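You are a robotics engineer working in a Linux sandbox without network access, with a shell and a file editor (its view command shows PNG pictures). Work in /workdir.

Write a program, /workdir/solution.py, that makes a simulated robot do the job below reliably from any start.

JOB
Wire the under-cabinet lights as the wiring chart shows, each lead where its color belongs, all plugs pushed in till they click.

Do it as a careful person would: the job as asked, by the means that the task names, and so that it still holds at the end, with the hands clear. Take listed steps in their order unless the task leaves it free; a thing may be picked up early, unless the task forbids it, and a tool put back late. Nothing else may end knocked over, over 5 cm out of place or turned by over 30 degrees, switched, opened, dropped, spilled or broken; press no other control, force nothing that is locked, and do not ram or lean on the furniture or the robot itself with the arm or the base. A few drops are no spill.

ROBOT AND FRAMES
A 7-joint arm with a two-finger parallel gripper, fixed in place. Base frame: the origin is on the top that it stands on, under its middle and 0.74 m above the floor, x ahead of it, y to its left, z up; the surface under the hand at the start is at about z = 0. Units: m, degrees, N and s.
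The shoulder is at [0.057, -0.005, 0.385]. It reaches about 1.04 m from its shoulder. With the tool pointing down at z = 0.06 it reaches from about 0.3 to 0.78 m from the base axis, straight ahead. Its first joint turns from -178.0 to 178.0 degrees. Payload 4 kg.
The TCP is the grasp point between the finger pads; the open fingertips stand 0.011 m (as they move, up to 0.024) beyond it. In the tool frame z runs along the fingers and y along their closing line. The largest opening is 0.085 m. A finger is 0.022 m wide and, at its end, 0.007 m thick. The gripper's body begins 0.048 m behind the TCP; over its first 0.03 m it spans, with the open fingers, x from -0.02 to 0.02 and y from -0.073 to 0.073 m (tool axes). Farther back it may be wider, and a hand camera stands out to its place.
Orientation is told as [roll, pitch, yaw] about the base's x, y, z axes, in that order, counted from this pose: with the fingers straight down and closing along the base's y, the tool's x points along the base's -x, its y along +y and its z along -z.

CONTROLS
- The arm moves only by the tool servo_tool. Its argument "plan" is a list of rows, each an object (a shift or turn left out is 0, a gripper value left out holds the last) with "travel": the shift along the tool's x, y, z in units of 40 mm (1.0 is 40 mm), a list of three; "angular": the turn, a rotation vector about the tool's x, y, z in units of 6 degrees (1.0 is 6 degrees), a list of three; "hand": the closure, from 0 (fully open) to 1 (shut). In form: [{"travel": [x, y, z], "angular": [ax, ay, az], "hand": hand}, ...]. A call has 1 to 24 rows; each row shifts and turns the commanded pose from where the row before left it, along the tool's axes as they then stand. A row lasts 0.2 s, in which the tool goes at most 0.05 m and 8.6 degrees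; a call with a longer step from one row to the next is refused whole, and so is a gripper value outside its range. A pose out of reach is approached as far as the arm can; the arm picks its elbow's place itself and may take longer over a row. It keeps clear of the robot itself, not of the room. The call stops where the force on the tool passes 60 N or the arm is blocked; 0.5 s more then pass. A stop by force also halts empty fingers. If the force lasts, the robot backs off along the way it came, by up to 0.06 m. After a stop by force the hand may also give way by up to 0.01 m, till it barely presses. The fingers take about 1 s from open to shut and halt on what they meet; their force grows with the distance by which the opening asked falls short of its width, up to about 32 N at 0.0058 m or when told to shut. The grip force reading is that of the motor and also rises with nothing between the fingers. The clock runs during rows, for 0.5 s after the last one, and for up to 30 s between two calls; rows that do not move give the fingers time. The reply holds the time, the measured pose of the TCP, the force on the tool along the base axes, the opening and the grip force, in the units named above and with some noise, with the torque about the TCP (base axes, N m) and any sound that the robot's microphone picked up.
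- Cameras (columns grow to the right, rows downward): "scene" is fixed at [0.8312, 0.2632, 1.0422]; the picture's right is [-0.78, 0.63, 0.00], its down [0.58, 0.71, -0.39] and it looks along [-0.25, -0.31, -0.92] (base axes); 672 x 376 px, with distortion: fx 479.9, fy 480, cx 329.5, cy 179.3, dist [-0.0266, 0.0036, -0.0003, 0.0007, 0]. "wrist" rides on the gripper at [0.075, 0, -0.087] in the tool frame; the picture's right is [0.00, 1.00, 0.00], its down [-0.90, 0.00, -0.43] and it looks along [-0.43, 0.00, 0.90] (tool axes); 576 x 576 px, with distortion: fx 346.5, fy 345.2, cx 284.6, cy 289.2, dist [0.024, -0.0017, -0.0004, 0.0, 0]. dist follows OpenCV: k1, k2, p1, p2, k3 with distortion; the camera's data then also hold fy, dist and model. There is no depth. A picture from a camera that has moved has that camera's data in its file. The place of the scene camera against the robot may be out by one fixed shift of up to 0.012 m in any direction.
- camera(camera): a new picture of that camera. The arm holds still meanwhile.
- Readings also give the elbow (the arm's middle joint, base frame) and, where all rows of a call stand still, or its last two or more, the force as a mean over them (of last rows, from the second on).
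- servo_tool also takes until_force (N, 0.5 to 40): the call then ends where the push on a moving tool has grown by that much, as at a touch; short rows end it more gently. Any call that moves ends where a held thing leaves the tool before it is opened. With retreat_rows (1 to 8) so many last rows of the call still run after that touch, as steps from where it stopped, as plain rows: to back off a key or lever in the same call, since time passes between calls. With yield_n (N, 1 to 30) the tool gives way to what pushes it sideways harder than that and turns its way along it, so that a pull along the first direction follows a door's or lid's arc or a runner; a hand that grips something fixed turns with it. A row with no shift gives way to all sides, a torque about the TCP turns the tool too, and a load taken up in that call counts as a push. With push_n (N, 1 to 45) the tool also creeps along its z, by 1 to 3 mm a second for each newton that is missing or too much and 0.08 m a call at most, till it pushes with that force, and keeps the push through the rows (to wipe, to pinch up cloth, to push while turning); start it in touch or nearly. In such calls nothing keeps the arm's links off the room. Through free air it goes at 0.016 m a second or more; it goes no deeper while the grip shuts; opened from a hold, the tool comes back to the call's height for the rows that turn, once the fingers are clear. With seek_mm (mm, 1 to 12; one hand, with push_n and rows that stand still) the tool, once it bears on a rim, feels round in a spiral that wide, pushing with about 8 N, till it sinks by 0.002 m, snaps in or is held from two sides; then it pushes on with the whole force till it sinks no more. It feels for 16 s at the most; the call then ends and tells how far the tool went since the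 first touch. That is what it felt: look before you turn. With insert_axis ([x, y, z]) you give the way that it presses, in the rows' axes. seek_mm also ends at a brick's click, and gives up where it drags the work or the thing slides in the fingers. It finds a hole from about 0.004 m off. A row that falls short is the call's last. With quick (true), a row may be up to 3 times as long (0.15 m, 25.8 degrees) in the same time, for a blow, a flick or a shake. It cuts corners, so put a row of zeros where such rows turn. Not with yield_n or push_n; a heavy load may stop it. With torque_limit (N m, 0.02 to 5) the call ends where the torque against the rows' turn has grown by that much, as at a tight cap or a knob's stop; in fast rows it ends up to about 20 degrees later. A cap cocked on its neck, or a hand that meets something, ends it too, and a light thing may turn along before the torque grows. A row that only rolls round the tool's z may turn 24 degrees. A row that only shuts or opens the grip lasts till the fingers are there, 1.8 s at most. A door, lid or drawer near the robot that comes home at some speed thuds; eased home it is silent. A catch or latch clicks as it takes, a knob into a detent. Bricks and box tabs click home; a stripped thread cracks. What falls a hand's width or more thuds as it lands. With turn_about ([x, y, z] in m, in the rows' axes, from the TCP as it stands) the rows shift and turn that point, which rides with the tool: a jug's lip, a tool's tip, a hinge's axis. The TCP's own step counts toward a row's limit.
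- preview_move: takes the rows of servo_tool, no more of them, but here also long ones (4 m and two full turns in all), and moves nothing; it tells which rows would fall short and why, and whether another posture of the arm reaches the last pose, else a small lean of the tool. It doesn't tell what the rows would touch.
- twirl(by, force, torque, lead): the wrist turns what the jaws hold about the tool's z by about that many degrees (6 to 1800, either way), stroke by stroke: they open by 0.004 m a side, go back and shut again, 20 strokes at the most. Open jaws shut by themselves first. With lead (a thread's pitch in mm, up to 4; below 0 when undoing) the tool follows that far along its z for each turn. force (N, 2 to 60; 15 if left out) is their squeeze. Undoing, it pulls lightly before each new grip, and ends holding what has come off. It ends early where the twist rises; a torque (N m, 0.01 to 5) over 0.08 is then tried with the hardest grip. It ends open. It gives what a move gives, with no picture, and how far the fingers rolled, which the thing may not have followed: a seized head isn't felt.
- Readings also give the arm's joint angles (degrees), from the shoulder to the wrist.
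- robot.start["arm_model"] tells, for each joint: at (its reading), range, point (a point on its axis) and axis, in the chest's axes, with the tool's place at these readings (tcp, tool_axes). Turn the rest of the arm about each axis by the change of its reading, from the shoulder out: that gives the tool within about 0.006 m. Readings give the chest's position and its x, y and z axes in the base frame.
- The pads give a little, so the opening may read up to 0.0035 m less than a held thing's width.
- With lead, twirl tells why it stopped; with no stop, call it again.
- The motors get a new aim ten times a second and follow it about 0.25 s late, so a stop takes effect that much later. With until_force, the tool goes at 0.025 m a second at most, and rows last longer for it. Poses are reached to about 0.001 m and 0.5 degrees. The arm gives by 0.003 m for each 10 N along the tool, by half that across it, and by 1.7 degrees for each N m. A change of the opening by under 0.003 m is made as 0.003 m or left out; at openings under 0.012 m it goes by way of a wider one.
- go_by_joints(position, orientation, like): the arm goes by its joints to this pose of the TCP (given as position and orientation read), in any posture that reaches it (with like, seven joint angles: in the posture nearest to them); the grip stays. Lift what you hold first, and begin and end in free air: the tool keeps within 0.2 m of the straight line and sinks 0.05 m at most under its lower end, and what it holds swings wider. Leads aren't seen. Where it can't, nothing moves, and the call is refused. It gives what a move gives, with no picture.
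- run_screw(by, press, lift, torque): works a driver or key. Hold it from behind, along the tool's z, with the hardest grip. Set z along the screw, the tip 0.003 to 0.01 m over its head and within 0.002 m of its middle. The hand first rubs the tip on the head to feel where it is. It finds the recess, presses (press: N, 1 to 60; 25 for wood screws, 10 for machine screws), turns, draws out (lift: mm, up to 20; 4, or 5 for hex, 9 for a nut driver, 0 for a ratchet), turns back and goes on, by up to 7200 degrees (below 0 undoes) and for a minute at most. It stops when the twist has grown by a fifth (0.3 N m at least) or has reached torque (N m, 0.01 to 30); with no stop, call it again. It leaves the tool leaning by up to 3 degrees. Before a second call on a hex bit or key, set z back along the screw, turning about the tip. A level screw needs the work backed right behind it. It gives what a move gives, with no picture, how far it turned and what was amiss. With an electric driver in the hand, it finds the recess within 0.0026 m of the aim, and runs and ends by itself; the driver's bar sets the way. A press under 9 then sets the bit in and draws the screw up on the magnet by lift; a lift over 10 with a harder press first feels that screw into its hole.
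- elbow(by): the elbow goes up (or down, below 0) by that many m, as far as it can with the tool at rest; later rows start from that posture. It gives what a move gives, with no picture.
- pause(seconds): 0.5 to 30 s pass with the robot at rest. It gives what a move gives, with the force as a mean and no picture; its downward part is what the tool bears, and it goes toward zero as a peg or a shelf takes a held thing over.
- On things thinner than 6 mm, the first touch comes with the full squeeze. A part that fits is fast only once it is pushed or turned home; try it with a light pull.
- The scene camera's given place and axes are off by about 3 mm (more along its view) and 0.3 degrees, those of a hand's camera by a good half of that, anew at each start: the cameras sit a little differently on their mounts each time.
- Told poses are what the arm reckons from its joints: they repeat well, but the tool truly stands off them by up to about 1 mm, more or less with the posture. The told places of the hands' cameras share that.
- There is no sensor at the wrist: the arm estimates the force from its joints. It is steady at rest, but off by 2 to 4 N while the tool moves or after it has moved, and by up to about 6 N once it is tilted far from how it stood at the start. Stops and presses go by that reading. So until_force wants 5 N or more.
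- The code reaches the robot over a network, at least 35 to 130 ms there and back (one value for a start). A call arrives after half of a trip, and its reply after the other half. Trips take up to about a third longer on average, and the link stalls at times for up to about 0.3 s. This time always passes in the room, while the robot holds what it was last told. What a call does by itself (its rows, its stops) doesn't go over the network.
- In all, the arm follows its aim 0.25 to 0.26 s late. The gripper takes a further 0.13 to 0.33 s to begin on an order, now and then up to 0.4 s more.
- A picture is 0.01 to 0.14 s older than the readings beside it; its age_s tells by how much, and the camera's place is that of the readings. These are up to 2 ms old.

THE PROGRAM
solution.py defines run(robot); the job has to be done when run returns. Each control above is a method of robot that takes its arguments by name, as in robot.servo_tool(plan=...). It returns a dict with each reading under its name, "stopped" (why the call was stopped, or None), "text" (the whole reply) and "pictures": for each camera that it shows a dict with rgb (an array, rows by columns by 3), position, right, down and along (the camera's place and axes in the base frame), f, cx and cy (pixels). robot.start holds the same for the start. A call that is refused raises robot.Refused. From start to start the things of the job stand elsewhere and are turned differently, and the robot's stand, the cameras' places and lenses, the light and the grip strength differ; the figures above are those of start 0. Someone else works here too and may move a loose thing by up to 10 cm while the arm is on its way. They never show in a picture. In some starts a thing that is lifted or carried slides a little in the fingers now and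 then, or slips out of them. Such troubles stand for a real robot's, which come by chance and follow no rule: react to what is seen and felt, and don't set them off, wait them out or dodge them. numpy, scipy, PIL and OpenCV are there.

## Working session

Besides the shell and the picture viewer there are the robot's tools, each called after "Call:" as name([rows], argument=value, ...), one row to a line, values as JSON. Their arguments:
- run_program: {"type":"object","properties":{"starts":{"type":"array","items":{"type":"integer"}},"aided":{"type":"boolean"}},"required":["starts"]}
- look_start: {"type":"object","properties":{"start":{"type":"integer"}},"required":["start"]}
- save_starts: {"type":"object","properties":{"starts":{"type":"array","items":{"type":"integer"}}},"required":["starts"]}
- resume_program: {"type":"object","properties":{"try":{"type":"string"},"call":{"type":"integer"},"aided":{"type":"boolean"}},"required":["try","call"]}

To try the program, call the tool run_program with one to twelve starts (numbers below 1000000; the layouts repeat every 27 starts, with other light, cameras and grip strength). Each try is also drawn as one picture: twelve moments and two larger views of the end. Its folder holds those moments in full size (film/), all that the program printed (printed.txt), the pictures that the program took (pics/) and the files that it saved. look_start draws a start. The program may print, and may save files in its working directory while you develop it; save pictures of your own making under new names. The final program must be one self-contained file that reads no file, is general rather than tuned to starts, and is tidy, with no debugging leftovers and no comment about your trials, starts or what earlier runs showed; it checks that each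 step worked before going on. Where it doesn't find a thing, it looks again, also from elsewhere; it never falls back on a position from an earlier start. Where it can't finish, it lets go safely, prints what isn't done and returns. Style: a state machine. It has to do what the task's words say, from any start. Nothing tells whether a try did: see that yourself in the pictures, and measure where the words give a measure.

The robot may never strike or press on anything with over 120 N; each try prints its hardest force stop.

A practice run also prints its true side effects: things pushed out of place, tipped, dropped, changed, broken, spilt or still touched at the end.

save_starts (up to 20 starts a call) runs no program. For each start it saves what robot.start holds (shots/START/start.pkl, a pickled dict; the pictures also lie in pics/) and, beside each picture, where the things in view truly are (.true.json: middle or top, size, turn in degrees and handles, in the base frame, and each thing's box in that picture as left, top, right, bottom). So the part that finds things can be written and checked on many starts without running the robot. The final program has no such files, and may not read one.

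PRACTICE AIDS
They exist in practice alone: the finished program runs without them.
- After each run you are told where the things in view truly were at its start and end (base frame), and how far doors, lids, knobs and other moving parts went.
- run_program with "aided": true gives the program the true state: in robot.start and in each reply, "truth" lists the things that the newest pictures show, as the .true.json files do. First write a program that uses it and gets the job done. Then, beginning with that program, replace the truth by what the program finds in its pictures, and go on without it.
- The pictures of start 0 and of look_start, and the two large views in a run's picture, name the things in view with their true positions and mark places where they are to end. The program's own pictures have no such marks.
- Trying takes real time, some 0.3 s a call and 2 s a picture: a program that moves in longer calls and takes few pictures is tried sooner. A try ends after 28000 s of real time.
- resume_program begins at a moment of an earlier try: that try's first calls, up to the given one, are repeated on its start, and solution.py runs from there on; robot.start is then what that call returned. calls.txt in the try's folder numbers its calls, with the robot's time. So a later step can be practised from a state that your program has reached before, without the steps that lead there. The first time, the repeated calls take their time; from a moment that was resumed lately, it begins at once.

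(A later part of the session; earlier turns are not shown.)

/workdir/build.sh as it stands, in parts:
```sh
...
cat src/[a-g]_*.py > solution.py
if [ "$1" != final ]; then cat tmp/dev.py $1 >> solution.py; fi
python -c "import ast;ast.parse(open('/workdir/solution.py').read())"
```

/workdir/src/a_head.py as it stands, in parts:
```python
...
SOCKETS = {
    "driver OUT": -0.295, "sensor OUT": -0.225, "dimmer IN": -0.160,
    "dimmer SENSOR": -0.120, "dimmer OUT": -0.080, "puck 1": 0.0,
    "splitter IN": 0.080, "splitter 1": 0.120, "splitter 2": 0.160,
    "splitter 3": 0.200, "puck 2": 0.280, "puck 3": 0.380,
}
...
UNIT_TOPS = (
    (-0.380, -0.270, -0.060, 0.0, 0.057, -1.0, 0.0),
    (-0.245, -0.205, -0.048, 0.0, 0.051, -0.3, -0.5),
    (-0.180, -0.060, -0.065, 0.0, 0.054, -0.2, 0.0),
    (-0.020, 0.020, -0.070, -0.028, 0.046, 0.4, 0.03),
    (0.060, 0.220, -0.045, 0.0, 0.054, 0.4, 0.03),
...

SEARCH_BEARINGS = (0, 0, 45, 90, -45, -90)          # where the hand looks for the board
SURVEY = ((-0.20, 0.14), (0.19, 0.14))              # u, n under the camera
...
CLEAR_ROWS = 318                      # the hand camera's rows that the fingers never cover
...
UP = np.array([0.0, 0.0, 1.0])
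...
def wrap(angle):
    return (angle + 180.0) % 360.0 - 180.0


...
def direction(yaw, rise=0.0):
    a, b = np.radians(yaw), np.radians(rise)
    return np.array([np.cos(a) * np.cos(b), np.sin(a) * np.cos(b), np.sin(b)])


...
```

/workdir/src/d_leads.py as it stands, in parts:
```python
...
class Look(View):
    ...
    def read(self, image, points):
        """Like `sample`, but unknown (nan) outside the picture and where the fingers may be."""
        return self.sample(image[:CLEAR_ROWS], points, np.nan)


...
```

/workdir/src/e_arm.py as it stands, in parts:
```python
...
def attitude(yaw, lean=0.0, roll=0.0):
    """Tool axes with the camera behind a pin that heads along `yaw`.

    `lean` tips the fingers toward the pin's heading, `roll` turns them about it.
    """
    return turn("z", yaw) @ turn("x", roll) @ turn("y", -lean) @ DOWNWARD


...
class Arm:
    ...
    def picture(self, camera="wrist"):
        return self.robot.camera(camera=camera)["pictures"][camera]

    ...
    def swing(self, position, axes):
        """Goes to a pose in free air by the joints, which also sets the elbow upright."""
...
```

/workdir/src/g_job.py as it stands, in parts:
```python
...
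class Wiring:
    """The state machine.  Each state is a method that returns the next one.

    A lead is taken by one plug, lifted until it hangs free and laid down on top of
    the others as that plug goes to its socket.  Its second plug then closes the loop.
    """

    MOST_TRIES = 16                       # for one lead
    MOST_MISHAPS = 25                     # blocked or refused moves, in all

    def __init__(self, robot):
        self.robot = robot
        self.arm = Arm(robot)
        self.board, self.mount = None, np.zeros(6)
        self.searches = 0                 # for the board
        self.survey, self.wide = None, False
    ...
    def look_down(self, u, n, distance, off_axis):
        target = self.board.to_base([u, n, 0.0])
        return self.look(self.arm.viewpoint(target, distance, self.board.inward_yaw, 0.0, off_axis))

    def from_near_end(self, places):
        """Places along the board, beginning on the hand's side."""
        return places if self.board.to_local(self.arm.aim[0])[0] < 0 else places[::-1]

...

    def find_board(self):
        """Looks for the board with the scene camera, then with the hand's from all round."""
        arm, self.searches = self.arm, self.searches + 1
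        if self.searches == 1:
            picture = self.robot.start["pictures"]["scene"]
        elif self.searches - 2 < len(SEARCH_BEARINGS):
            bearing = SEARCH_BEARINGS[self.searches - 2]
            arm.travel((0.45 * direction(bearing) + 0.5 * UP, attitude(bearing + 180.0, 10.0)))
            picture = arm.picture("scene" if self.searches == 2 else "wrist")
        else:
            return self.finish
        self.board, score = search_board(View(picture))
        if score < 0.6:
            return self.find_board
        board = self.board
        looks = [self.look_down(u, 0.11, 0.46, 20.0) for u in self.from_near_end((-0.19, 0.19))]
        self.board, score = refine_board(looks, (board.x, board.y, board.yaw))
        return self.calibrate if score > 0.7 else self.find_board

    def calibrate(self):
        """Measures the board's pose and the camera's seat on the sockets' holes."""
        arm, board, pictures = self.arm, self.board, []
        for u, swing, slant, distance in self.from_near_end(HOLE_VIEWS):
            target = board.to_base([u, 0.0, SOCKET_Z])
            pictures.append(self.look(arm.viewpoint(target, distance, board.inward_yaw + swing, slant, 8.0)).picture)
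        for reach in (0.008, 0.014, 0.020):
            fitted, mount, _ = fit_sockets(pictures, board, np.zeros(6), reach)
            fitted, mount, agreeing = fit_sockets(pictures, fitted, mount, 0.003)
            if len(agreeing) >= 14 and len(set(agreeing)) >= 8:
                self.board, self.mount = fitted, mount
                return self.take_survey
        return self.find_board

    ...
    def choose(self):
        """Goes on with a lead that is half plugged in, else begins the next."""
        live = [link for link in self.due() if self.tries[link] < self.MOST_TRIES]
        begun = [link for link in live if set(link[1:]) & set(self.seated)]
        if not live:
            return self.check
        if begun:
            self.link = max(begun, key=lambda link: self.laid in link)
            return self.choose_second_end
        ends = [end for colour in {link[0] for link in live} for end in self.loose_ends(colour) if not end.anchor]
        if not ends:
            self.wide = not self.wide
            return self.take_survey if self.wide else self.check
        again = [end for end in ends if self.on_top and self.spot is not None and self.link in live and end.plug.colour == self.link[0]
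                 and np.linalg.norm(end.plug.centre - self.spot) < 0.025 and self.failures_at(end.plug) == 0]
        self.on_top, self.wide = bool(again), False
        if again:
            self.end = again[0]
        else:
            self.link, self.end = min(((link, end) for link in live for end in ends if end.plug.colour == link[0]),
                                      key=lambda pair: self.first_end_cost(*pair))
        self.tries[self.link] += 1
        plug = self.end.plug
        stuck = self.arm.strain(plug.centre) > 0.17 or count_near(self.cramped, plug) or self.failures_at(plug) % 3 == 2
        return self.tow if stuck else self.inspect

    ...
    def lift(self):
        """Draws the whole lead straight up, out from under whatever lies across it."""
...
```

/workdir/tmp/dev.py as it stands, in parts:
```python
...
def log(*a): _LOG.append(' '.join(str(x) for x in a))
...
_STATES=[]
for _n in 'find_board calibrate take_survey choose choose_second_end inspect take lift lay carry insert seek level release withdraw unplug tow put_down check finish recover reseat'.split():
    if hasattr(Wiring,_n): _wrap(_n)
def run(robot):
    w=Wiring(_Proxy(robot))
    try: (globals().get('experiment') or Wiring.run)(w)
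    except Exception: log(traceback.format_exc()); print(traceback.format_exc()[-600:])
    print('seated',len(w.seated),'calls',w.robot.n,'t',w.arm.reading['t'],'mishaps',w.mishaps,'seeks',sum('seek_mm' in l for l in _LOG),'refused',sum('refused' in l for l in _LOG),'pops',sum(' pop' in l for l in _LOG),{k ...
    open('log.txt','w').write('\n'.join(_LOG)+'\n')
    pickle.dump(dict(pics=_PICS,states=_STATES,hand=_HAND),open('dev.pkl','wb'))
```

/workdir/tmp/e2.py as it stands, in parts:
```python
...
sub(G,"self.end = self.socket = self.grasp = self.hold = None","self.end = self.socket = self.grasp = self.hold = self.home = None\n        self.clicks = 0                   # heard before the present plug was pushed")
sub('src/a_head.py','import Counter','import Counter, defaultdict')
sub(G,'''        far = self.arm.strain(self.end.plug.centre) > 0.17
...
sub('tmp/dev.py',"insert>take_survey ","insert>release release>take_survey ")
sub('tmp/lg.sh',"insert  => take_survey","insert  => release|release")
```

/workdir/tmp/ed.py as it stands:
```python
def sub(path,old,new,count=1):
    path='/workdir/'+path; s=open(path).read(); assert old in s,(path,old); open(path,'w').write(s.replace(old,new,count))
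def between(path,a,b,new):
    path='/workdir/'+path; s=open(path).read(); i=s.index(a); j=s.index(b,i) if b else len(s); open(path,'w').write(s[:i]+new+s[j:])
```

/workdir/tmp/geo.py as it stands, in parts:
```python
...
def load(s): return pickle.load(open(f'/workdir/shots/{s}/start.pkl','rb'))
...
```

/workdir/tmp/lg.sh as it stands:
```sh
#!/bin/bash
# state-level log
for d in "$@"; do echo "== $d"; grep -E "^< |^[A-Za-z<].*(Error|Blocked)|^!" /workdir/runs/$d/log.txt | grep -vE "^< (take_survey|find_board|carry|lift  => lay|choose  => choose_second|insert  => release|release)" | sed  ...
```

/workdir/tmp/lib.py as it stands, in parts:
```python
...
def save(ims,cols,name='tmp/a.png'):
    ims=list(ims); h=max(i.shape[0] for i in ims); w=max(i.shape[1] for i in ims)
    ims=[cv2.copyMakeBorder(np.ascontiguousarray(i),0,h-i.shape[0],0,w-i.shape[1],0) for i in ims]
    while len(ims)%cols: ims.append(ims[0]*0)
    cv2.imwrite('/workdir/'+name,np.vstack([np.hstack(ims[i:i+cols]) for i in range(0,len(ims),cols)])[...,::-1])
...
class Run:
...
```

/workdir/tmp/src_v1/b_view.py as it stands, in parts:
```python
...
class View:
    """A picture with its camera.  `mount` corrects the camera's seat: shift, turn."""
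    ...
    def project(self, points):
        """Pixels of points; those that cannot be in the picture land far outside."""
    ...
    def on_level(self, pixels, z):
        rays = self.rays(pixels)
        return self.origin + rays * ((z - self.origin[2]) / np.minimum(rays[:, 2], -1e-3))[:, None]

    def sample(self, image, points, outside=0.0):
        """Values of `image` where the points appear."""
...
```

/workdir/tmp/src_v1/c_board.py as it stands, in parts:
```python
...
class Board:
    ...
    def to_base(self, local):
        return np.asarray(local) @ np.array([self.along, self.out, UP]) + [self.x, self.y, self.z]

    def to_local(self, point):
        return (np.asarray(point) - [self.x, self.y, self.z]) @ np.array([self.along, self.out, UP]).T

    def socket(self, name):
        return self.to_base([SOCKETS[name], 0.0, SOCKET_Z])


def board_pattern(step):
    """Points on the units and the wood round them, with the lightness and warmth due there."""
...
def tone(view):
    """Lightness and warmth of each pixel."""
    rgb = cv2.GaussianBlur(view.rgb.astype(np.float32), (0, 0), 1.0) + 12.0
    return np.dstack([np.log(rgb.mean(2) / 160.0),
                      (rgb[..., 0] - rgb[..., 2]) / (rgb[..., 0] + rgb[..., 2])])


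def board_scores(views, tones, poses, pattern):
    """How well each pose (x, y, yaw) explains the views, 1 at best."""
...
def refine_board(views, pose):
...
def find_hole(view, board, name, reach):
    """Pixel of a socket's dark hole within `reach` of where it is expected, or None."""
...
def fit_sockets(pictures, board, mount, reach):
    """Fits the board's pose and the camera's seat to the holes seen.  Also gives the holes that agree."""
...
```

View /workdir/tmp/a.png

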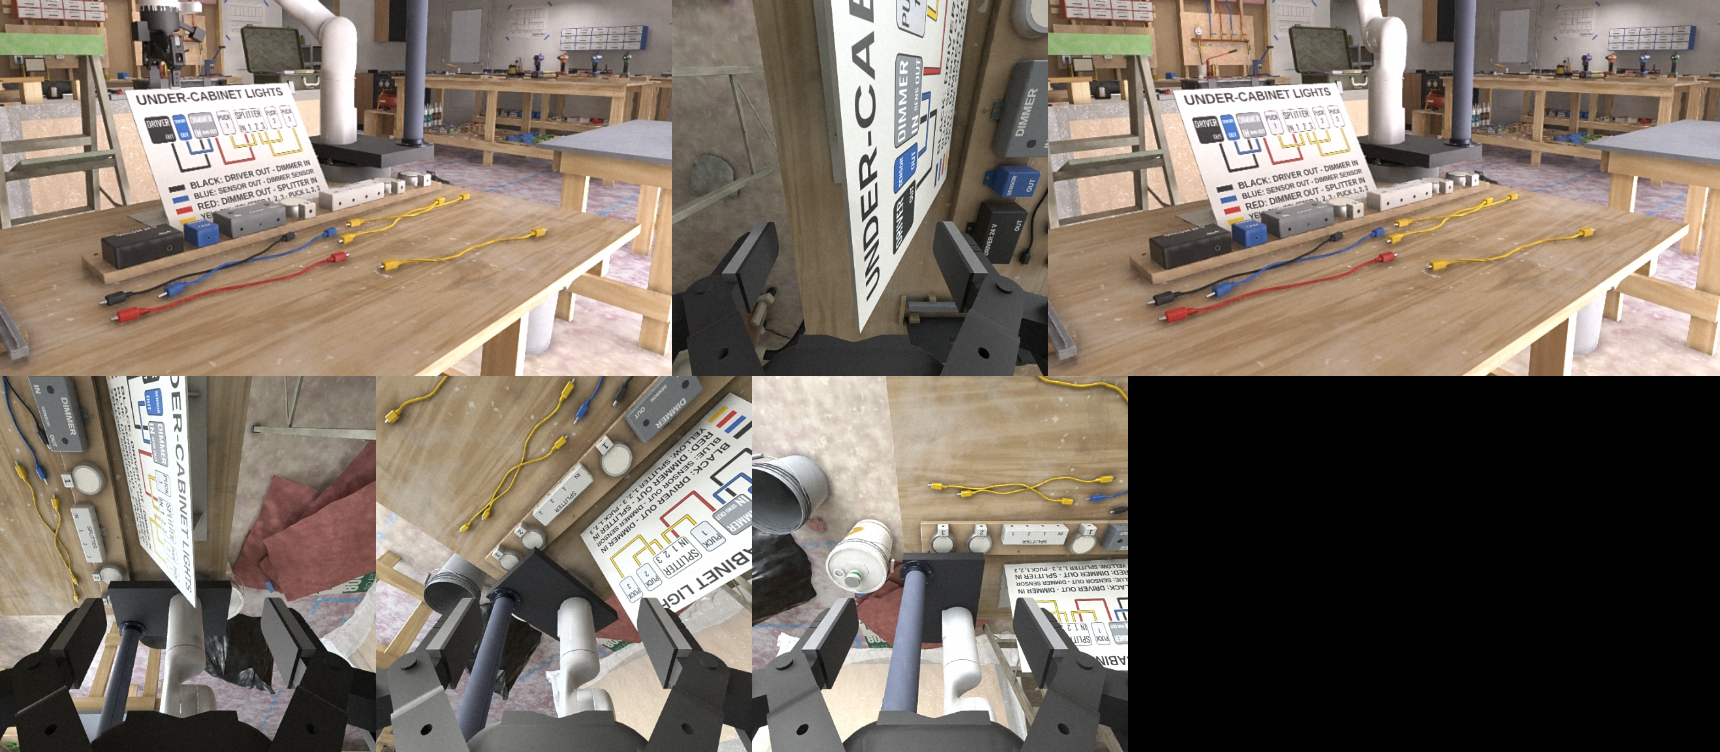

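```bash
cd /workdir && cat > tmp/v15.py <<'E'
exec(open('/workdir/tmp/lib.py').read())
R=Run('025_start37'); print([(s[0],s[1],s[2]) for s in R.states[:5]])
B0=Board(**R.states[0][3]['board']); print(B0,R.B,R.mount)
P=R.pics[2:7]
for reach in (0.008,0.014,0.02):
    f,m,a=fit_sockets(P,B0,np.zeros(6),reach); f2,m2,a2=fit_sockets(P,f,m,0.003); print(reach,len(a),len(a2),len(set(a2)),f2,m2)
ims=[]
for p in P:
    v=View(p,R.mount); im=p['rgb'][:CLEAR_ROWS].copy()
    for name in SOCKETS:
        px=find_hole(v,R.B,name,0.003); q=v.project(R.B.socket(name))
        cv2.circle(im,tuple(np.int32(q)),11,(0,255,0) if px is not None else (255,0,0),1)
    ims.append(im)
save(ims,3)
import glob
for d in sorted(glob.glob('runs/02[345]_start*')):
    R=Run(d[5:]); c=[s for s in R.states if s[0]=='calibrate']
    if c: a=fit_sockets(R.pics[c[0][2]-5:c[0][2]],R.B,R.mount,0.003)[2]; print(d[14:],len(a),len(set(a)),end=' | ')
E
python tmp/v15.py
```

```text
[('find_board', 4, 2), ('calibrate', 19, 7), ('find_board', 26, 10), ('calibrate', 41, 15), ('take_survey', 46, 17)]
Board(x=np.float64(0.4641506350946111), y=np.float64(0.025855715851498734), yaw=np.float64(119.64000000000001), z=0.0) Board(x=np.float64(0.4033660686539332), y=np.float64(-0.01436424490807884), yaw=np.float64(134.99905790678972), z=np.float64(-0.0017885500277395822)) [-0.0011  0.001   0.0006  0.0004 -0.0016  0.0012]
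0.008 0 0 0 Board(x=np.float64(0.4641506350946111), y=np.float64(0.025855715851498734), yaw=np.float64(119.64000000000001), z=0.0) [0. 0. 0. 0. 0. 0.]
0.014 0 0 0 Board(x=np.float64(0.4641506350946111), y=np.float64(0.025855715851498734), yaw=np.float64(119.64000000000001), z=0.0) [0. 0. 0. 0. 0. 0.]
0.02 0 0 0 Board(x=np.float64(0.4641506350946111), y=np.float64(0.025855715851498734), yaw=np.float64(119.64000000000001), z=0.0) [0. 0. 0. 0. 0. 0.]
12 21 11 | 3 23 11 | 6 23 11 | 8 22 11 | 36 22 11 | 38 23 11 | 40 23 11 | 41 22 11 | 42 23 11 | 44 23 11 | 46 23 11 | 47 23 11 | 48 23 11 | 49 22 11 | 50 23 11 | 52 22 11 | 27 22 11 | 28 21 11 | 29 23 11 | 31 23 11 | 32 22 11 | 34 22 11 | 37 10 6 | 43 23 11 | 45 23 11 | 51 21 11 | 75 23 11 | 
```

View /workdir/tmp/a.png

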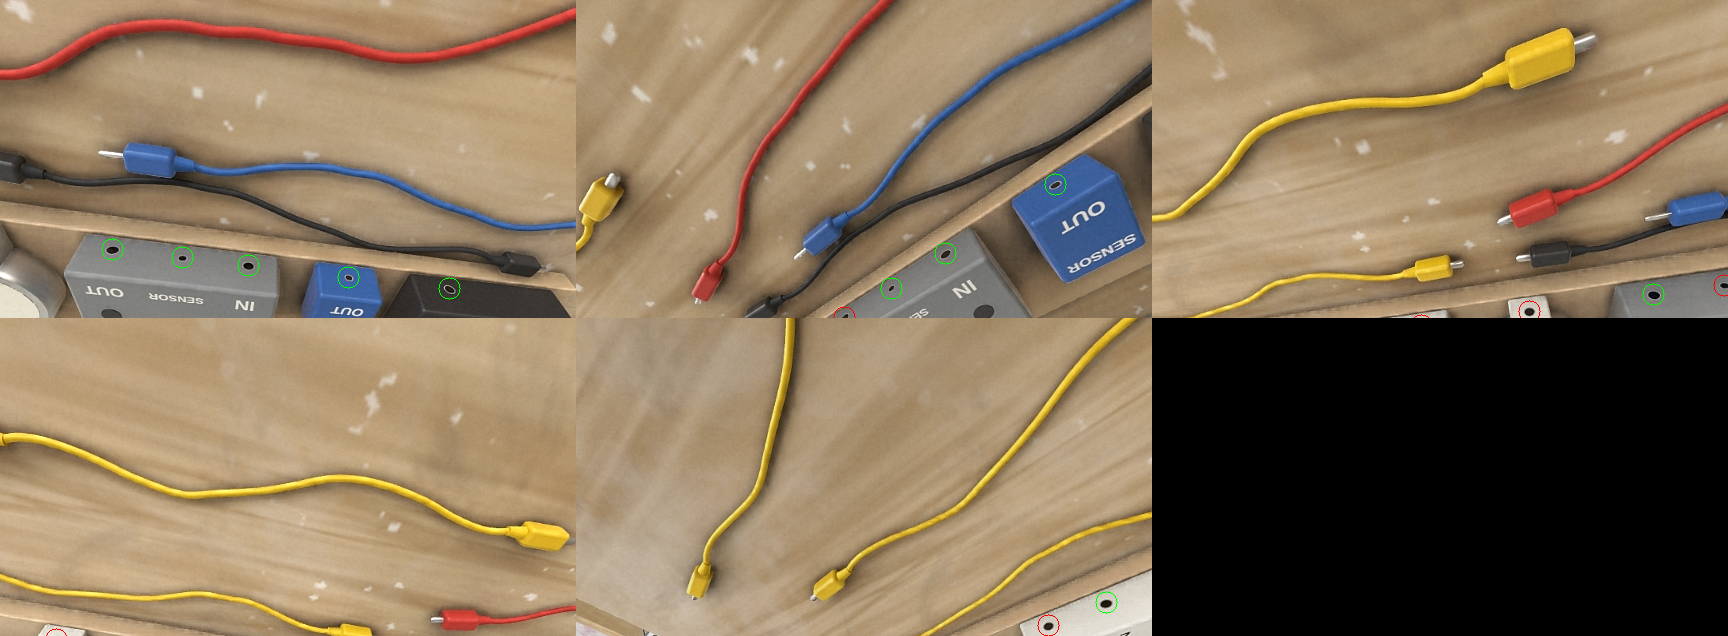

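```bash
cd /workdir && cat > tmp/e4.py <<'E'
exec(open('/workdir/tmp/ed.py').read())
C='src/c_board.py'; G='src/g_job.py'
between(C,'def search_board','def find_hole','''def within_range(poses):
    """Which poses (x, y, yaw) have the whole row of sockets ahead of the robot and in its reach."""
    ways = np.c_[np.cos(np.radians(poses[:, 2])), np.sin(np.radians(poses[:, 2]))]
    places = poses[:, None, :2] + np.array(list(SOCKETS.values()))[:, None] * ways[:, None]
    distances = np.linalg.norm(places, axis=2)
    return (distances.min(1) > 0.12) & (distances.max(1) < 0.98) & (poses[:, 0] > -0.1)


def search_board(views):
    """The best pose of the board in some views, tried round everything blue, and its score."""
    tones, spots = [tone(view) for view in views], []
    for view, shades in zip(views, tones):
        rows, columns = np.nonzero(shades[..., 1] < -0.15)
        if len(rows):
            spots += list(view.on_level(np.c_[columns, rows], UNIT_TOPS[1][4])[:, :2])
    spots = np.unique(np.round(np.reshape(spots, (-1, 2)) / 0.02), axis=0) * 0.02
    pattern, found = board_pattern(0.03), []
    for yaw in np.arange(0.0, 360.0, 3.0):
        shift = Board(0.0, 0.0, yaw).to_base([SOCKETS["sensor OUT"], -0.025, 0.0])[:2]
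        poses = np.c_[spots - shift, np.full(len(spots), yaw)]
        poses = poses[within_range(poses)]
        if len(poses):
            scores = board_scores(views, tones, poses, pattern)
            found.append((scores.max(), tuple(poses[scores.argmax()])))
    refined = [refine_board(views, pose) for _, pose in sorted(found)[-6:]]
    return max(refined, key=lambda option: option[1], default=(None, 0.0))


''')
E
python tmp/e4.py; cat > tmp/v16.py <<'E'
exec(open('/workdir/tmp/lib.py').read())
def err(B,T): return '%4.0f %4.0f'%(1000*np.hypot(B.x-T.x,B.y-T.y),wrap(B.yaw-T.yaw))
for d in sorted(glob.glob('runs/02[345]_start*')):
    R=Run(d[5:]); s=int(d.split('start')[1])
    if s==53: continue
    sc=cv2.imread(d+'/pics/000_scene.png')[...,::-1]; p=json.load(open(d+'/pics/000_scene.json')); p=p.get('camera',p) if isinstance(p.get('camera'),dict) else p; p['rgb']=np.ascontiguousarray(sc)
    t=time.time(); B,s1=search_board([View(p)]); B2,s2=search_board([View(q) for q in R.pics[:2]])
    print(s,'scene',err(B,R.B),'%.2f'%s1,'wrist',err(B2,R.B),'%.2f'%s2,'%.1fs'%(time.time()-t))
E
python tmp/v16.py
```

```text
12 scene    1    1 0.93 wrist    4    0 0.91 0.7s
3 scene    7    1 0.92 wrist    5   -1 0.90 0.7s
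6 scene   12    1 0.94 wrist    8   -1 0.92 0.9s
8 scene   16    0 0.91 wrist    2   -0 0.92 0.9s
36 scene    8   -0 0.94 wrist    9   -1 0.91 0.8s
38 scene    2    1 0.95 wrist    4   -0 0.93 0.9s
40 scene    5    0 0.92 wrist    7   -1 0.92 0.7s
41 scene    1    0 0.95 wrist    5    0 0.91 0.8s
42 scene   11   -0 0.93 wrist    3    0 0.91 0.9s
44 scene   22    1 0.88 wrist    6   -0 0.91 0.8s
46 scene    4    2 0.93 wrist    4   -0 0.90 0.8s
47 scene   11   -0 0.95 wrist   11   -1 0.91 0.8s
48 scene   14   -0 0.94 wrist    2   -0 0.91 0.8s
49 scene    2    2 0.91 wrist    2    0 0.93 0.8s
50 scene    1    2 0.93 wrist    3    0 0.93 0.7s
52 scene   19    0 0.91 wrist   10   -1 0.91 0.8s
27 scene    2    0 0.95 wrist    4    0 0.91 0.7s
28 scene   17    1 0.91 wrist    4    0 0.92 0.9s
29 scene    8    0 0.94 wrist    4    1 0.91 0.8s
31 scene    9   -0 0.94 wrist   11   -0 0.92 0.8s
32 scene   24    3 0.91 wrist    7    0 0.90 0.9s
34 scene   18    1 0.93 wrist    2    0 0.93 0.8s
37 scene   67  -15 0.79 wrist   13   -1 0.86 0.7s
43 scene    7    2 0.91 wrist    9   -1 0.92 0.7s
45 scene   13   -1 0.94 wrist    9   -1 0.92 0.7s
51 scene    7    2 0.92 wrist    2    0 0.91 0.8s
75 scene    8   -0 0.97 wrist    6   -0 0.89 0.8s
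```

```bash
cd /workdir && cat > tmp/e5.py <<'E'
exec(open('/workdir/tmp/ed.py').read())
G='src/g_job.py'
between(G,'    def find_board(self):','    def calibrate(self):','''    def find_board(self):
        """Looks for the board with the scene camera; failing that, with the hand's from all round."""
        arm, self.searches = self.arm, self.searches + 1
        if self.searches > self.MOST_SEARCHES:
            return self.finish
        views = [View(self.robot.start["pictures"]["scene"])] if self.searches == 1 else []
        for bearing in SEARCH_BEARINGS if self.searches > 1 else ():
            bearing += 15.0 * (self.searches - 2)
            arm.swing(0.38 * direction(bearing) + 0.58 * UP, attitude(bearing + 180.0, -20.0))
            views.append(View(arm.picture()))
        options = [search_board(views)] + [search_board([View(arm.picture("scene"))])] * (self.searches > 1)
        self.board, score = max(options, key=lambda option: option[1])
        return self.confirm_board if score > 0.7 else self.find_board

    def confirm_board(self):
        """Looks at the board from above until two findings agree."""
        for _ in range(3):
            former = self.board
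            looks = [self.look_down(u, 0.11, 0.46, 20.0) for u in self.from_near_end((-0.19, 0.19))]
            self.board, score = search_board(looks)
            if score < 0.75:
                break
            if np.hypot(self.board.x - former.x, self.board.y - former.y) < 0.04 and former.out @ self.board.out > 0.995:
                return self.calibrate
        return self.find_board

''')
sub(G,"    MOST_TRIES = 16 ","    MOST_SEARCHES = 3                     # for the board\n    MOST_TRIES = 16 ")
sub('src/a_head.py',"SEARCH_BEARINGS = (0, 0, 45, 90, -45, -90)          #","SEARCH_BEARINGS = (-50, 0, 50)                      #")
sub(G,'''        options = [search_board(views)] + [search_board([View(arm.picture("scene"))])] * (self.searches > 1)
''','''        options = [search_board(views)]
        if self.searches > 1:
            options.append(search_board([View(arm.picture("scene"))]))
''')
sub('tmp/dev.py',"'find_board calibrate","'find_board confirm_board calibrate")
sub('tmp/dev.py',"find_board>calibrate","find_board>confirm_board confirm_board>calibrate")
sub('tmp/lg.sh',"find_board|","find_board|confirm_board|")
E
python tmp/e5.py; cat > tmp/x6.py <<'E'
def experiment(w):
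    B,s=search_board([View(w.robot.start["pictures"]["scene"])]); print('scene',np.round([B.x,B.y,B.yaw,s],3))
    w.searches=1; w.find_board()
    B,s=search_board([View(p) for p in _PICS[:3]]); print('wrist',np.round([B.x,B.y,B.yaw,s],3))
    print(w.confirm_board().__name__)
E
./build.sh tmp/x6.py
```

```text
(no output)
```

```bash
cd /workdir && tmp/lg.sh 025_start34 | grep -vE "^< (take |seek)" | cut -c1-140 | sed -E 's/choose_second_end/2nd/; s/ rise -?0//; s/ op 25 low [0-9.]+//' | head -60
```

```text
== 025_start34
< calibrate [-1.6 0. 3.5 0.9 3.6 0.6] => take_survey
< choose yellow [347.5 76.2 8. ] yaw -7 sc 81 -> None => inspect
< inspect yellow [348.7 77.2 6.5] yaw -10 sc 85 -> None cost 0.48 at [347. 80.] => take
< lay puck 1 spot [ 91. 317.] => insert
< 2nd yellow [ 94.3 327.5 8. ] yaw -62 sc 87 -> splitter 1 bend 14 off [ 3. 10.] => inspect
< inspect yellow [ 94.5 328.4 6.5] yaw -62 sc 90 -> splitter 1 cost 0.04 at [ 94. 327.] => take
< choose yellow [-6.9 43.4 8. ] yaw -82 sc 64 -> splitter 1 => inspect
< inspect yellow [-6.9 43.4 8. ] yaw -82 sc 64 -> splitter 1 cost 0.04 at [ 94. 327.] => take_survey
< choose black [17.1 50.3 8. ] yaw 3 sc 83 -> splitter 1 => inspect
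< inspect black [17.1 50.3 8. ] yaw 3 sc 83 -> splitter 1 cost 0.04 at [ 94. 327.] => take_survey
< choose black [-317.6 71.1 8. ] yaw -177 sc 79 -> splitter 1 => inspect
< inspect black [-319.2 71.5 6.5] yaw -176 sc 85 -> splitter 1 cost 0.10 at [-315. 71.] => take
< lay driver OUT spot [-130. 286.] => insert
< 2nd black [-124.9 289.1 8. ] yaw -46 sc 79 -> dimmer IN bend 44 off [5. 3.] => inspect
< inspect black [-124.3 288.9 6.5] yaw -45 sc 83 -> dimmer IN cost 0.00 at [-125. 288.] => take
< choose blue [ 13.9 103.2 8. ] yaw 16 sc 81 -> dimmer IN => inspect
< inspect blue [ 13.9 102.8 6.5] yaw 17 sc 89 -> dimmer IN cost 0.28 at [ 12. 103.] => take
< lift => put_down
! put_down Blocked('the arm fell short')
< recover => put_down
< put_down => take_survey
< check [None, -0.8, -1.0, -1.1] => take_survey
< 2nd yellow [-111.7 164.4 8. ] yaw 179 sc 85 -> puck 1 bend -77 off [-90. -0.] => unplug
< unplug => lift
< lay puck 1 spot [ 91. 317.] => insert
< 2nd yellow [ 55. 319.9 8. ] yaw -83 sc 84 -> splitter 1 bend 3 off [-36. 3.] => inspect
< inspect yellow [ 53.9 320.3 6.5] yaw -83 sc 91 -> splitter 1 cost 0.04 at [ 54. 319.] => take
< choose yellow [ 24.1 101.9 8. ] yaw 162 sc 84 -> splitter 1 => inspect
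< inspect yellow [ 22.7 102.5 6.5] yaw 165 sc 90 -> splitter 1 cost 1.08 at [ 29. 104.] => take
< lift => put_down
< put_down => take_survey
< choose yellow [401.7 186.1 8. ] yaw -9 sc 87 -> splitter 1 => inspect
< inspect yellow [403.2 187.3 6.5] yaw -10 sc 84 -> splitter 1 cost 0.75 at [397. 186.] => take
< lay splitter 2 spot [389. 237.] => insert
< check [-1.5, -1.9, None, 0.7, -3.0] => take_survey
< 2nd yellow [17. 54.1 8. ] yaw 117 sc 81 -> puck 1 bend -153 off [-372. -183.] => unplug
< unplug => lift
< lay puck 1 spot [ 91. 317.] => insert
< insert => level
< level => withdraw
< withdraw => put_down
< put_down => take_survey
< 2nd yellow [375.7 225.4 8. ] yaw -18 sc 83 -> puck 2 bend 58 off [386. 123.] => unplug
< unplug => lift
< lay splitter 2 spot [389. 237.] => insert
< 2nd yellow [377.7 222. 8. ] yaw -17 sc 85 -> puck 2 bend 59 off [-12. -15.] => inspect
< inspect yellow [379.4 224. 6.5] yaw -19 sc 86 -> puck 2 cost 0.75 at [373. 222.] => take
< choose yellow [-64.6 62.5 8. ] yaw 40 sc 86 -> puck 2 => inspect
< inspect yellow [-63.9 62.1 7.1] yaw 41 rise -3 sc 87 -> puck 2 cost 0.95 at [-70. 67.] => take
< lay splitter 3 spot [403. 260.] => insert
< 2nd yellow [399.4 191.1 8. ] yaw -14 sc 86 -> puck 3 bend 80 off [ -4. -69.] => inspect
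< inspect yellow [401.1 192.6 6.5] yaw -15 sc 84 -> puck 3 cost 0.94 at [392. 190.] => take
< choose red [ -0.3 239.9 8. ] yaw -13 sc 86 -> puck 3 => inspect
< inspect red [ 0.1 240.9 6.5] yaw -13 sc 84 -> puck 3 cost 0.00 at [ -1. 241.] => take
< lay dimmer OUT spot [ 54. 301.] => insert
< 2nd red [ 33.1 318.5 8. ] yaw -57 sc 85 -> splitter IN bend 43 off [-21. 17.] => inspect
< inspect red [ 32.7 319.4 6.5] yaw -58 sc 90 -> splitter IN cost 0.00 at [ 32. 318.] => take
< choose blue [ 4.9 156.8 8. ] yaw 27 sc 82 -> splitter IN => inspect
< inspect blue [ 5.5 157.3 6.6] yaw 27 rise -1 sc 92 -> splitter IN cost 0.14 at [ 4. 158.] => take
```

```bash
cd /workdir && cat > tmp/v17.py <<'E'
# the survey before every lift that snagged or popped, with the chosen plug ringed
exec(open('/workdir/tmp/lib.py').read())
import re
ims=[]
for run in sys.argv[1:]:
    R=Run(run); L=open(R.dir+'/log.txt').read()
    blocks=re.findall(r'^> lift\n(.*?)^[<!] lift(.*?)$(.*?)^> (?:insert|take_survey|recover)',L,re.S|re.M)
    k=0;p0=0;sv=None
    for name,n,npic,st in R.states:
        if name=='take_survey' and npic>p0: sv=(p0,npic)
        if name=='lift':
            body,res,after=blocks[k] if k<len(blocks) else ('','',''); k+=1
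            if 'put_down' in res or ' pop' in body+after:
                last=[l for l in body.split('\n') if 'pos' in l][-1]
                print(run,n,st['link'][0],'snag' if 'put_down' in res else '','pop-lift' if ' pop' in body else '','pop-after' if ' pop' in after else '',re.search(r'pos .*? op',last).group(0))
                c=R.B.to_local(st['end']['plug']['centre']); ur=(c[0]-0.36,c[0]+0.36); res=0.72/560
                Ls=[View(R.pics[i],R.mount) for i in range(*sv)]
                u,nn=np.meshgrid(np.arange(ur[0],ur[1],res),np.arange(-0.04,0.26,res)); P=R.B.to_base(np.dstack([u,nn,0*u+0.006]))
                d=np.array([np.linalg.norm((P-V.origin)[...,:2],axis=-1)+(V.project(P)[...,1]>CLEAR_ROWS)+(V.project(P)[...,1]<0) for V in Ls]).argmin(0)
                im=np.take_along_axis(np.array([V.sample(V.rgb,P) for V in Ls]),d[None,...,None],0)[0].copy()
                cv2.circle(im,(280,int((c[1]+0.04)/res)),22,(0,255,0),1); cv2.putText(im,f'{run} {n}',(3,im.shape[0]-4),0,0.45,(0,0,0),1); ims.append(im)
        p0=npic
save(ims,3)
E
python tmp/v17.py $(ls runs | grep -E "^02[0345]_" | grep -v 025_start53)
```

```text
020_start3 308 yellow snag  pop-after pos [0.3909, 0.1164, 0.0503] F [-0.3, -0.9, 1.7] op
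023_start12 319 black snag   pos [0.7018, -0.2992, 0.338] F [-0.3, 0.6, -4.6] op
025_start34 149 blue snag  pop-after pos [0.4983, -0.0403, 0.146] F [-3.5, -0.7, -5.5] op
025_start34 230 yellow snag   pos [0.4862, -0.0289, 0.1637] F [-3.3, -1.2, -4.9] op
025_start51 150 yellow snag   pos [0.3569, 0.4895, 0.1638] F [-2.4, -1.3, -4.8] op
```

View /workdir/tmp/a.png

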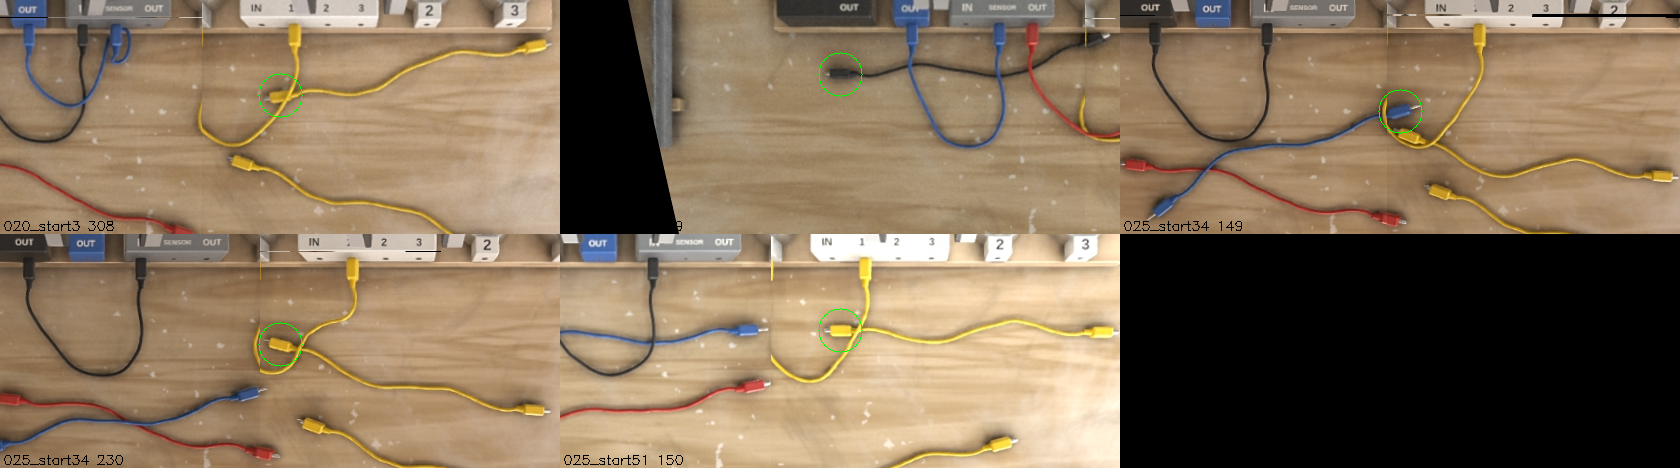

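Call:
run_program(starts=[53,37,51,32])

```text
start 53: the program ran to its end; ended at 30 s after 15 calls; force stops 0; side effects: none; picture: runs/027_start53/film.png
truly, at the start (base frame, m): black lead middle [0.636, 0.334, 0.004]; black plug middle [0.802, 0.341, 0.007], turned -153.0 degrees; black plug middle [0.475, 0.306, 0.007], turned -155.0 degrees; blue lead middle [0.567, 0.351, 0.004]; blue plug middle [0.733, 0.37, 0.007], turned -168.0 degrees; blue plug middle [0.4, 0.339, 0.007], turned 161.0 degrees; red lead middle [0.642, 0.419, 0.003]; red plug middle [0.808, 0.398, 0.007], turned -128.0 degrees; red plug middle [0.477, 0.44, 0.007], turned -117.0 degrees; yellow lead middle [0.239, 0.369, 0.003]; yellow plug middle [0.405, 0.385, 0.007], turned 115.0 degrees; yellow plug middle [0.073, 0.353, 0.007], turned 141.0 degrees; yellow lead middle [0.167, 0.361, 0.004]; yellow plug middle [0.33, 0.331, 0.007], turned 81.0 degrees; yellow plug middle [-0.001, 0.371, 0.007], turned 71.0 degrees; yellow lead middle [0.28, 0.563, 0.003]
truly, at the end (base frame, m): black lead middle [0.636, 0.334, 0.004]; black plug middle [0.802, 0.341, 0.007], turned -153.0 degrees; black plug middle [0.475, 0.306, 0.007], turned -155.0 degrees; blue lead middle [0.567, 0.351, 0.004]; blue plug middle [0.733, 0.37, 0.007], turned -168.0 degrees; blue plug middle [0.4, 0.339, 0.007], turned 161.0 degrees; red lead middle [0.642, 0.419, 0.003]; red plug middle [0.808, 0.398, 0.007], turned -128.0 degrees; red plug middle [0.477, 0.44, 0.007], turned -117.0 degrees; yellow lead middle [0.239, 0.369, 0.003]; yellow plug middle [0.405, 0.385, 0.007], turned 115.0 degrees; yellow plug middle [0.073, 0.353, 0.007], turned 141.0 degrees; yellow lead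 middle [0.167, 0.361, 0.004]; yellow plug middle [0.33, 0.331, 0.007], turned 81.0 degrees; yellow plug middle [-0.001, 0.371, 0.007], turned 71.0 degrees; yellow lead middle [0.28, 0.563, 0.003]
scene [  0.406   0.318 178.08    0.891]
wrist [  0.456   0.421 139.38    0.672]
calibrate
seated 0 calls 15 t 29.7 mishaps 0 seeks 0 refused 0 pops 0 {}

start 37: the program ran to its end; ended at 25 s after 11 calls; force stops 0; side effects: none; picture: runs/027_start37/film.png
truly, at the start (base frame, m): black lead middle [0.548, -0.132, 0.003]; black plug middle [0.658, -0.257, 0.007], turned -138.0 degrees; black plug middle [0.437, -0.007, 0.007], turned -154.0 degrees; blue lead middle [0.626, -0.17, 0.003]; blue plug middle [0.745, -0.289, 0.007], turned 171.0 degrees; blue plug middle [0.506, -0.051, 0.007], turned -178.0 degrees; red lead middle [0.604, -0.055, 0.003]; red plug middle [0.748, -0.141, 0.007], turned -151.0 degrees; red plug middle [0.461, 0.03, 0.007], turned -141.0 degrees; yellow lead middle [0.263, 0.169, 0.003]; yellow plug middle [0.384, 0.054, 0.007], turned 68.0 degrees; yellow plug middle [0.142, 0.284, 0.007], turned 66.0 degrees; yellow lead middle [0.394, 0.191, 0.003]; yellow plug middle [0.521, 0.082, 0.007], turned 73.0 degrees; yellow plug middle [0.268, 0.299, 0.007], turned 69.0 degrees; yellow lead middle [0.412, 0.324, 0.003]
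truly, at the end (base frame, m): black lead middle [0.548, -0.132, 0.003]; black plug middle [0.658, -0.257, 0.007], turned -138.0 degrees; black plug middle [0.437, -0.007, 0.007], turned -154.0 degrees; blue lead middle [0.626, -0.17, 0.003]; blue plug middle [0.745, -0.289, 0.007], turned 171.0 degrees; blue plug middle [0.506, -0.051, 0.007], turned -178.0 degrees; red lead middle [0.604, -0.055, 0.003]; red plug middle [0.748, -0.141, 0.007], turned -151.0 degrees; red plug middle [0.461, 0.03, 0.007], turned -141.0 degrees; yellow lead middle [0.263, 0.169, 0.003]; yellow plug middle [0.384, 0.054, 0.007], turned 68.0 degrees; yellow plug middle [0.142, 0.284, 0.007], turned 66.0 degrees; yellow lead middle [0.394, 0.191, 0.003]; yellow plug middle [0.521, 0.082, 0.007], turned 73.0 degrees; yellow plug middle [0.268, 0.299, 0.007], turned 69.0 degrees; yellow lead middle [0.412, 0.324, 0.003]
scene [  0.457   0.026 120.      0.792]
wrist [ 0.59   0.037 85.44   0.654]
calibrate
seated 0 calls 11 t 24.5 mishaps 0 seeks 0 refused 0 pops 0 {}

start 51: the program ran to its end; ended at 24 s after 11 calls; force stops 0; side effects: none; picture: runs/027_start51/film.png
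truly, at the start (base frame, m): black lead middle [0.311, 0.234, 0.003]; black plug middle [0.32, 0.068, 0.007], turned 159.0 degrees; black plug middle [0.303, 0.401, 0.007], turned 152.0 degrees; blue lead middle [0.368, 0.202, 0.003]; blue plug middle [0.378, 0.033, 0.007], turned 144.0 degrees; blue plug middle [0.359, 0.37, 0.007], turned 135.0 degrees; red lead middle [0.462, 0.212, 0.003]; red plug middle [0.494, 0.048, 0.007], turned 161.0 degrees; red plug middle [0.431, 0.376, 0.007], turned 171.0 degrees; yellow lead middle [0.297, 0.665, 0.003]; yellow plug middle [0.307, 0.499, 0.007], turned 25.0 degrees; yellow plug middle [0.286, 0.832, 0.007], turned 23.0 degrees; yellow lead middle [0.361, 0.656, 0.003]; yellow plug middle [0.36, 0.489, 0.007], turned 24.0 degrees; yellow plug middle [0.362, 0.823, 0.007], turned 19.0 degrees; yellow lead middle [0.55, 0.533, 0.003]
truly, at the end (base frame, m): black lead middle [0.311, 0.234, 0.003]; black plug middle [0.32, 0.068, 0.007], turned 159.0 degrees; black plug middle [0.303, 0.401, 0.007], turned 152.0 degrees; blue lead middle [0.368, 0.202, 0.003]; blue plug middle [0.378, 0.033, 0.007], turned 144.0 degrees; blue plug middle [0.359, 0.37, 0.007], turned 135.0 degrees; red lead middle [0.462, 0.212, 0.003]; red plug middle [0.494, 0.048, 0.007], turned 161.0 degrees; red plug middle [0.431, 0.376, 0.007], turned 171.0 degrees; yellow lead middle [0.297, 0.665, 0.003]; yellow plug middle [0.307, 0.499, 0.007], turned 25.0 degrees; yellow plug middle [0.286, 0.832, 0.007], turned 23.0 degrees; yellow lead middle [0.361, 0.656, 0.003]; yellow plug middle [0.36, 0.489, 0.007], turned 24.0 degrees; yellow plug middle [0.362, 0.823, 0.007], turned 19.0 degrees; yellow lead middle [0.55, 0.533, 0.003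]
scene [ 0.282  0.402 92.34   0.917]
wrist [ 0.274  0.4   90.     0.7  ]
calibrate
seated 0 calls 11 t 24.1 mishaps 0 seeks 0 refused 0 pops 0 {}

start 32: the program ran to its end; ended at 24 s after 13 calls; force stops 0; side effects: none; picture: runs/027_start32/film.png
truly, at the start (base frame, m): black lead middle [0.331, -0.092, 0.004]; black plug middle [0.215, -0.209, 0.007], turned 136.0 degrees; black plug middle [0.439, 0.031, 0.007], turned 57.0 degrees; blue lead middle [0.431, -0.083, 0.003]; blue plug middle [0.321, -0.211, 0.007], turned 105.0 degrees; blue plug middle [0.541, 0.046, 0.007], turned 94.0 degrees; red lead middle [0.43, -0.02, 0.004]; red plug middle [0.333, -0.149, 0.007], turned 66.0 degrees; red plug middle [0.542, 0.1, 0.007], turned 140.0 degrees; yellow lead middle [0.712, 0.23, 0.003]; yellow plug middle [0.592, 0.114, 0.007], turned -24.0 degrees; yellow plug middle [0.832, 0.346, 0.007], turned -27.0 degrees; yellow lead middle [0.777, 0.082, 0.003]; yellow plug middle [0.652, -0.029, 0.007], turned -25.0 degrees; yellow plug middle [0.903, 0.192, 0.007], turned -29.0 degrees; yellow lead middle [0.683, 0.1, 0.003]
truly, at the end (base frame, m): black lead middle [0.331, -0.092, 0.004]; black plug middle [0.215, -0.209, 0.007], turned 136.0 degrees; black plug middle [0.439, 0.031, 0.007], turned 57.0 degrees; blue lead middle [0.431, -0.083, 0.003]; blue plug middle [0.321, -0.211, 0.007], turned 105.0 degrees; blue plug middle [0.541, 0.046, 0.007], turned 94.0 degrees; red lead middle [0.43, -0.02, 0.004]; red plug middle [0.333, -0.149, 0.007], turned 66.0 degrees; red plug middle [0.542, 0.1, 0.007], turned 140.0 degrees; yellow lead middle [0.712, 0.23, 0.003]; yellow plug middle [0.592, 0.114, 0.007],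 turned -24.0 degrees; yellow plug middle [0.832, 0.346, 0.007], turned -27.0 degrees; yellow lead middle [0.777, 0.082, 0.003]; yellow plug middle [0.652, -0.029, 0.007], turned -25.0 degrees; yellow plug middle [0.903, 0.192, 0.007], turned -29.0 degrees; yellow lead middle [0.683, 0.1, 0.003]
scene [ 0.485  0.067 47.52   0.912]
wrist [ 0.483  0.101 46.08   0.76 ]
calibrate
seated 0 calls 12 t 24.0 mishaps 0 seeks 0 refused 1 pops 0 {}
```

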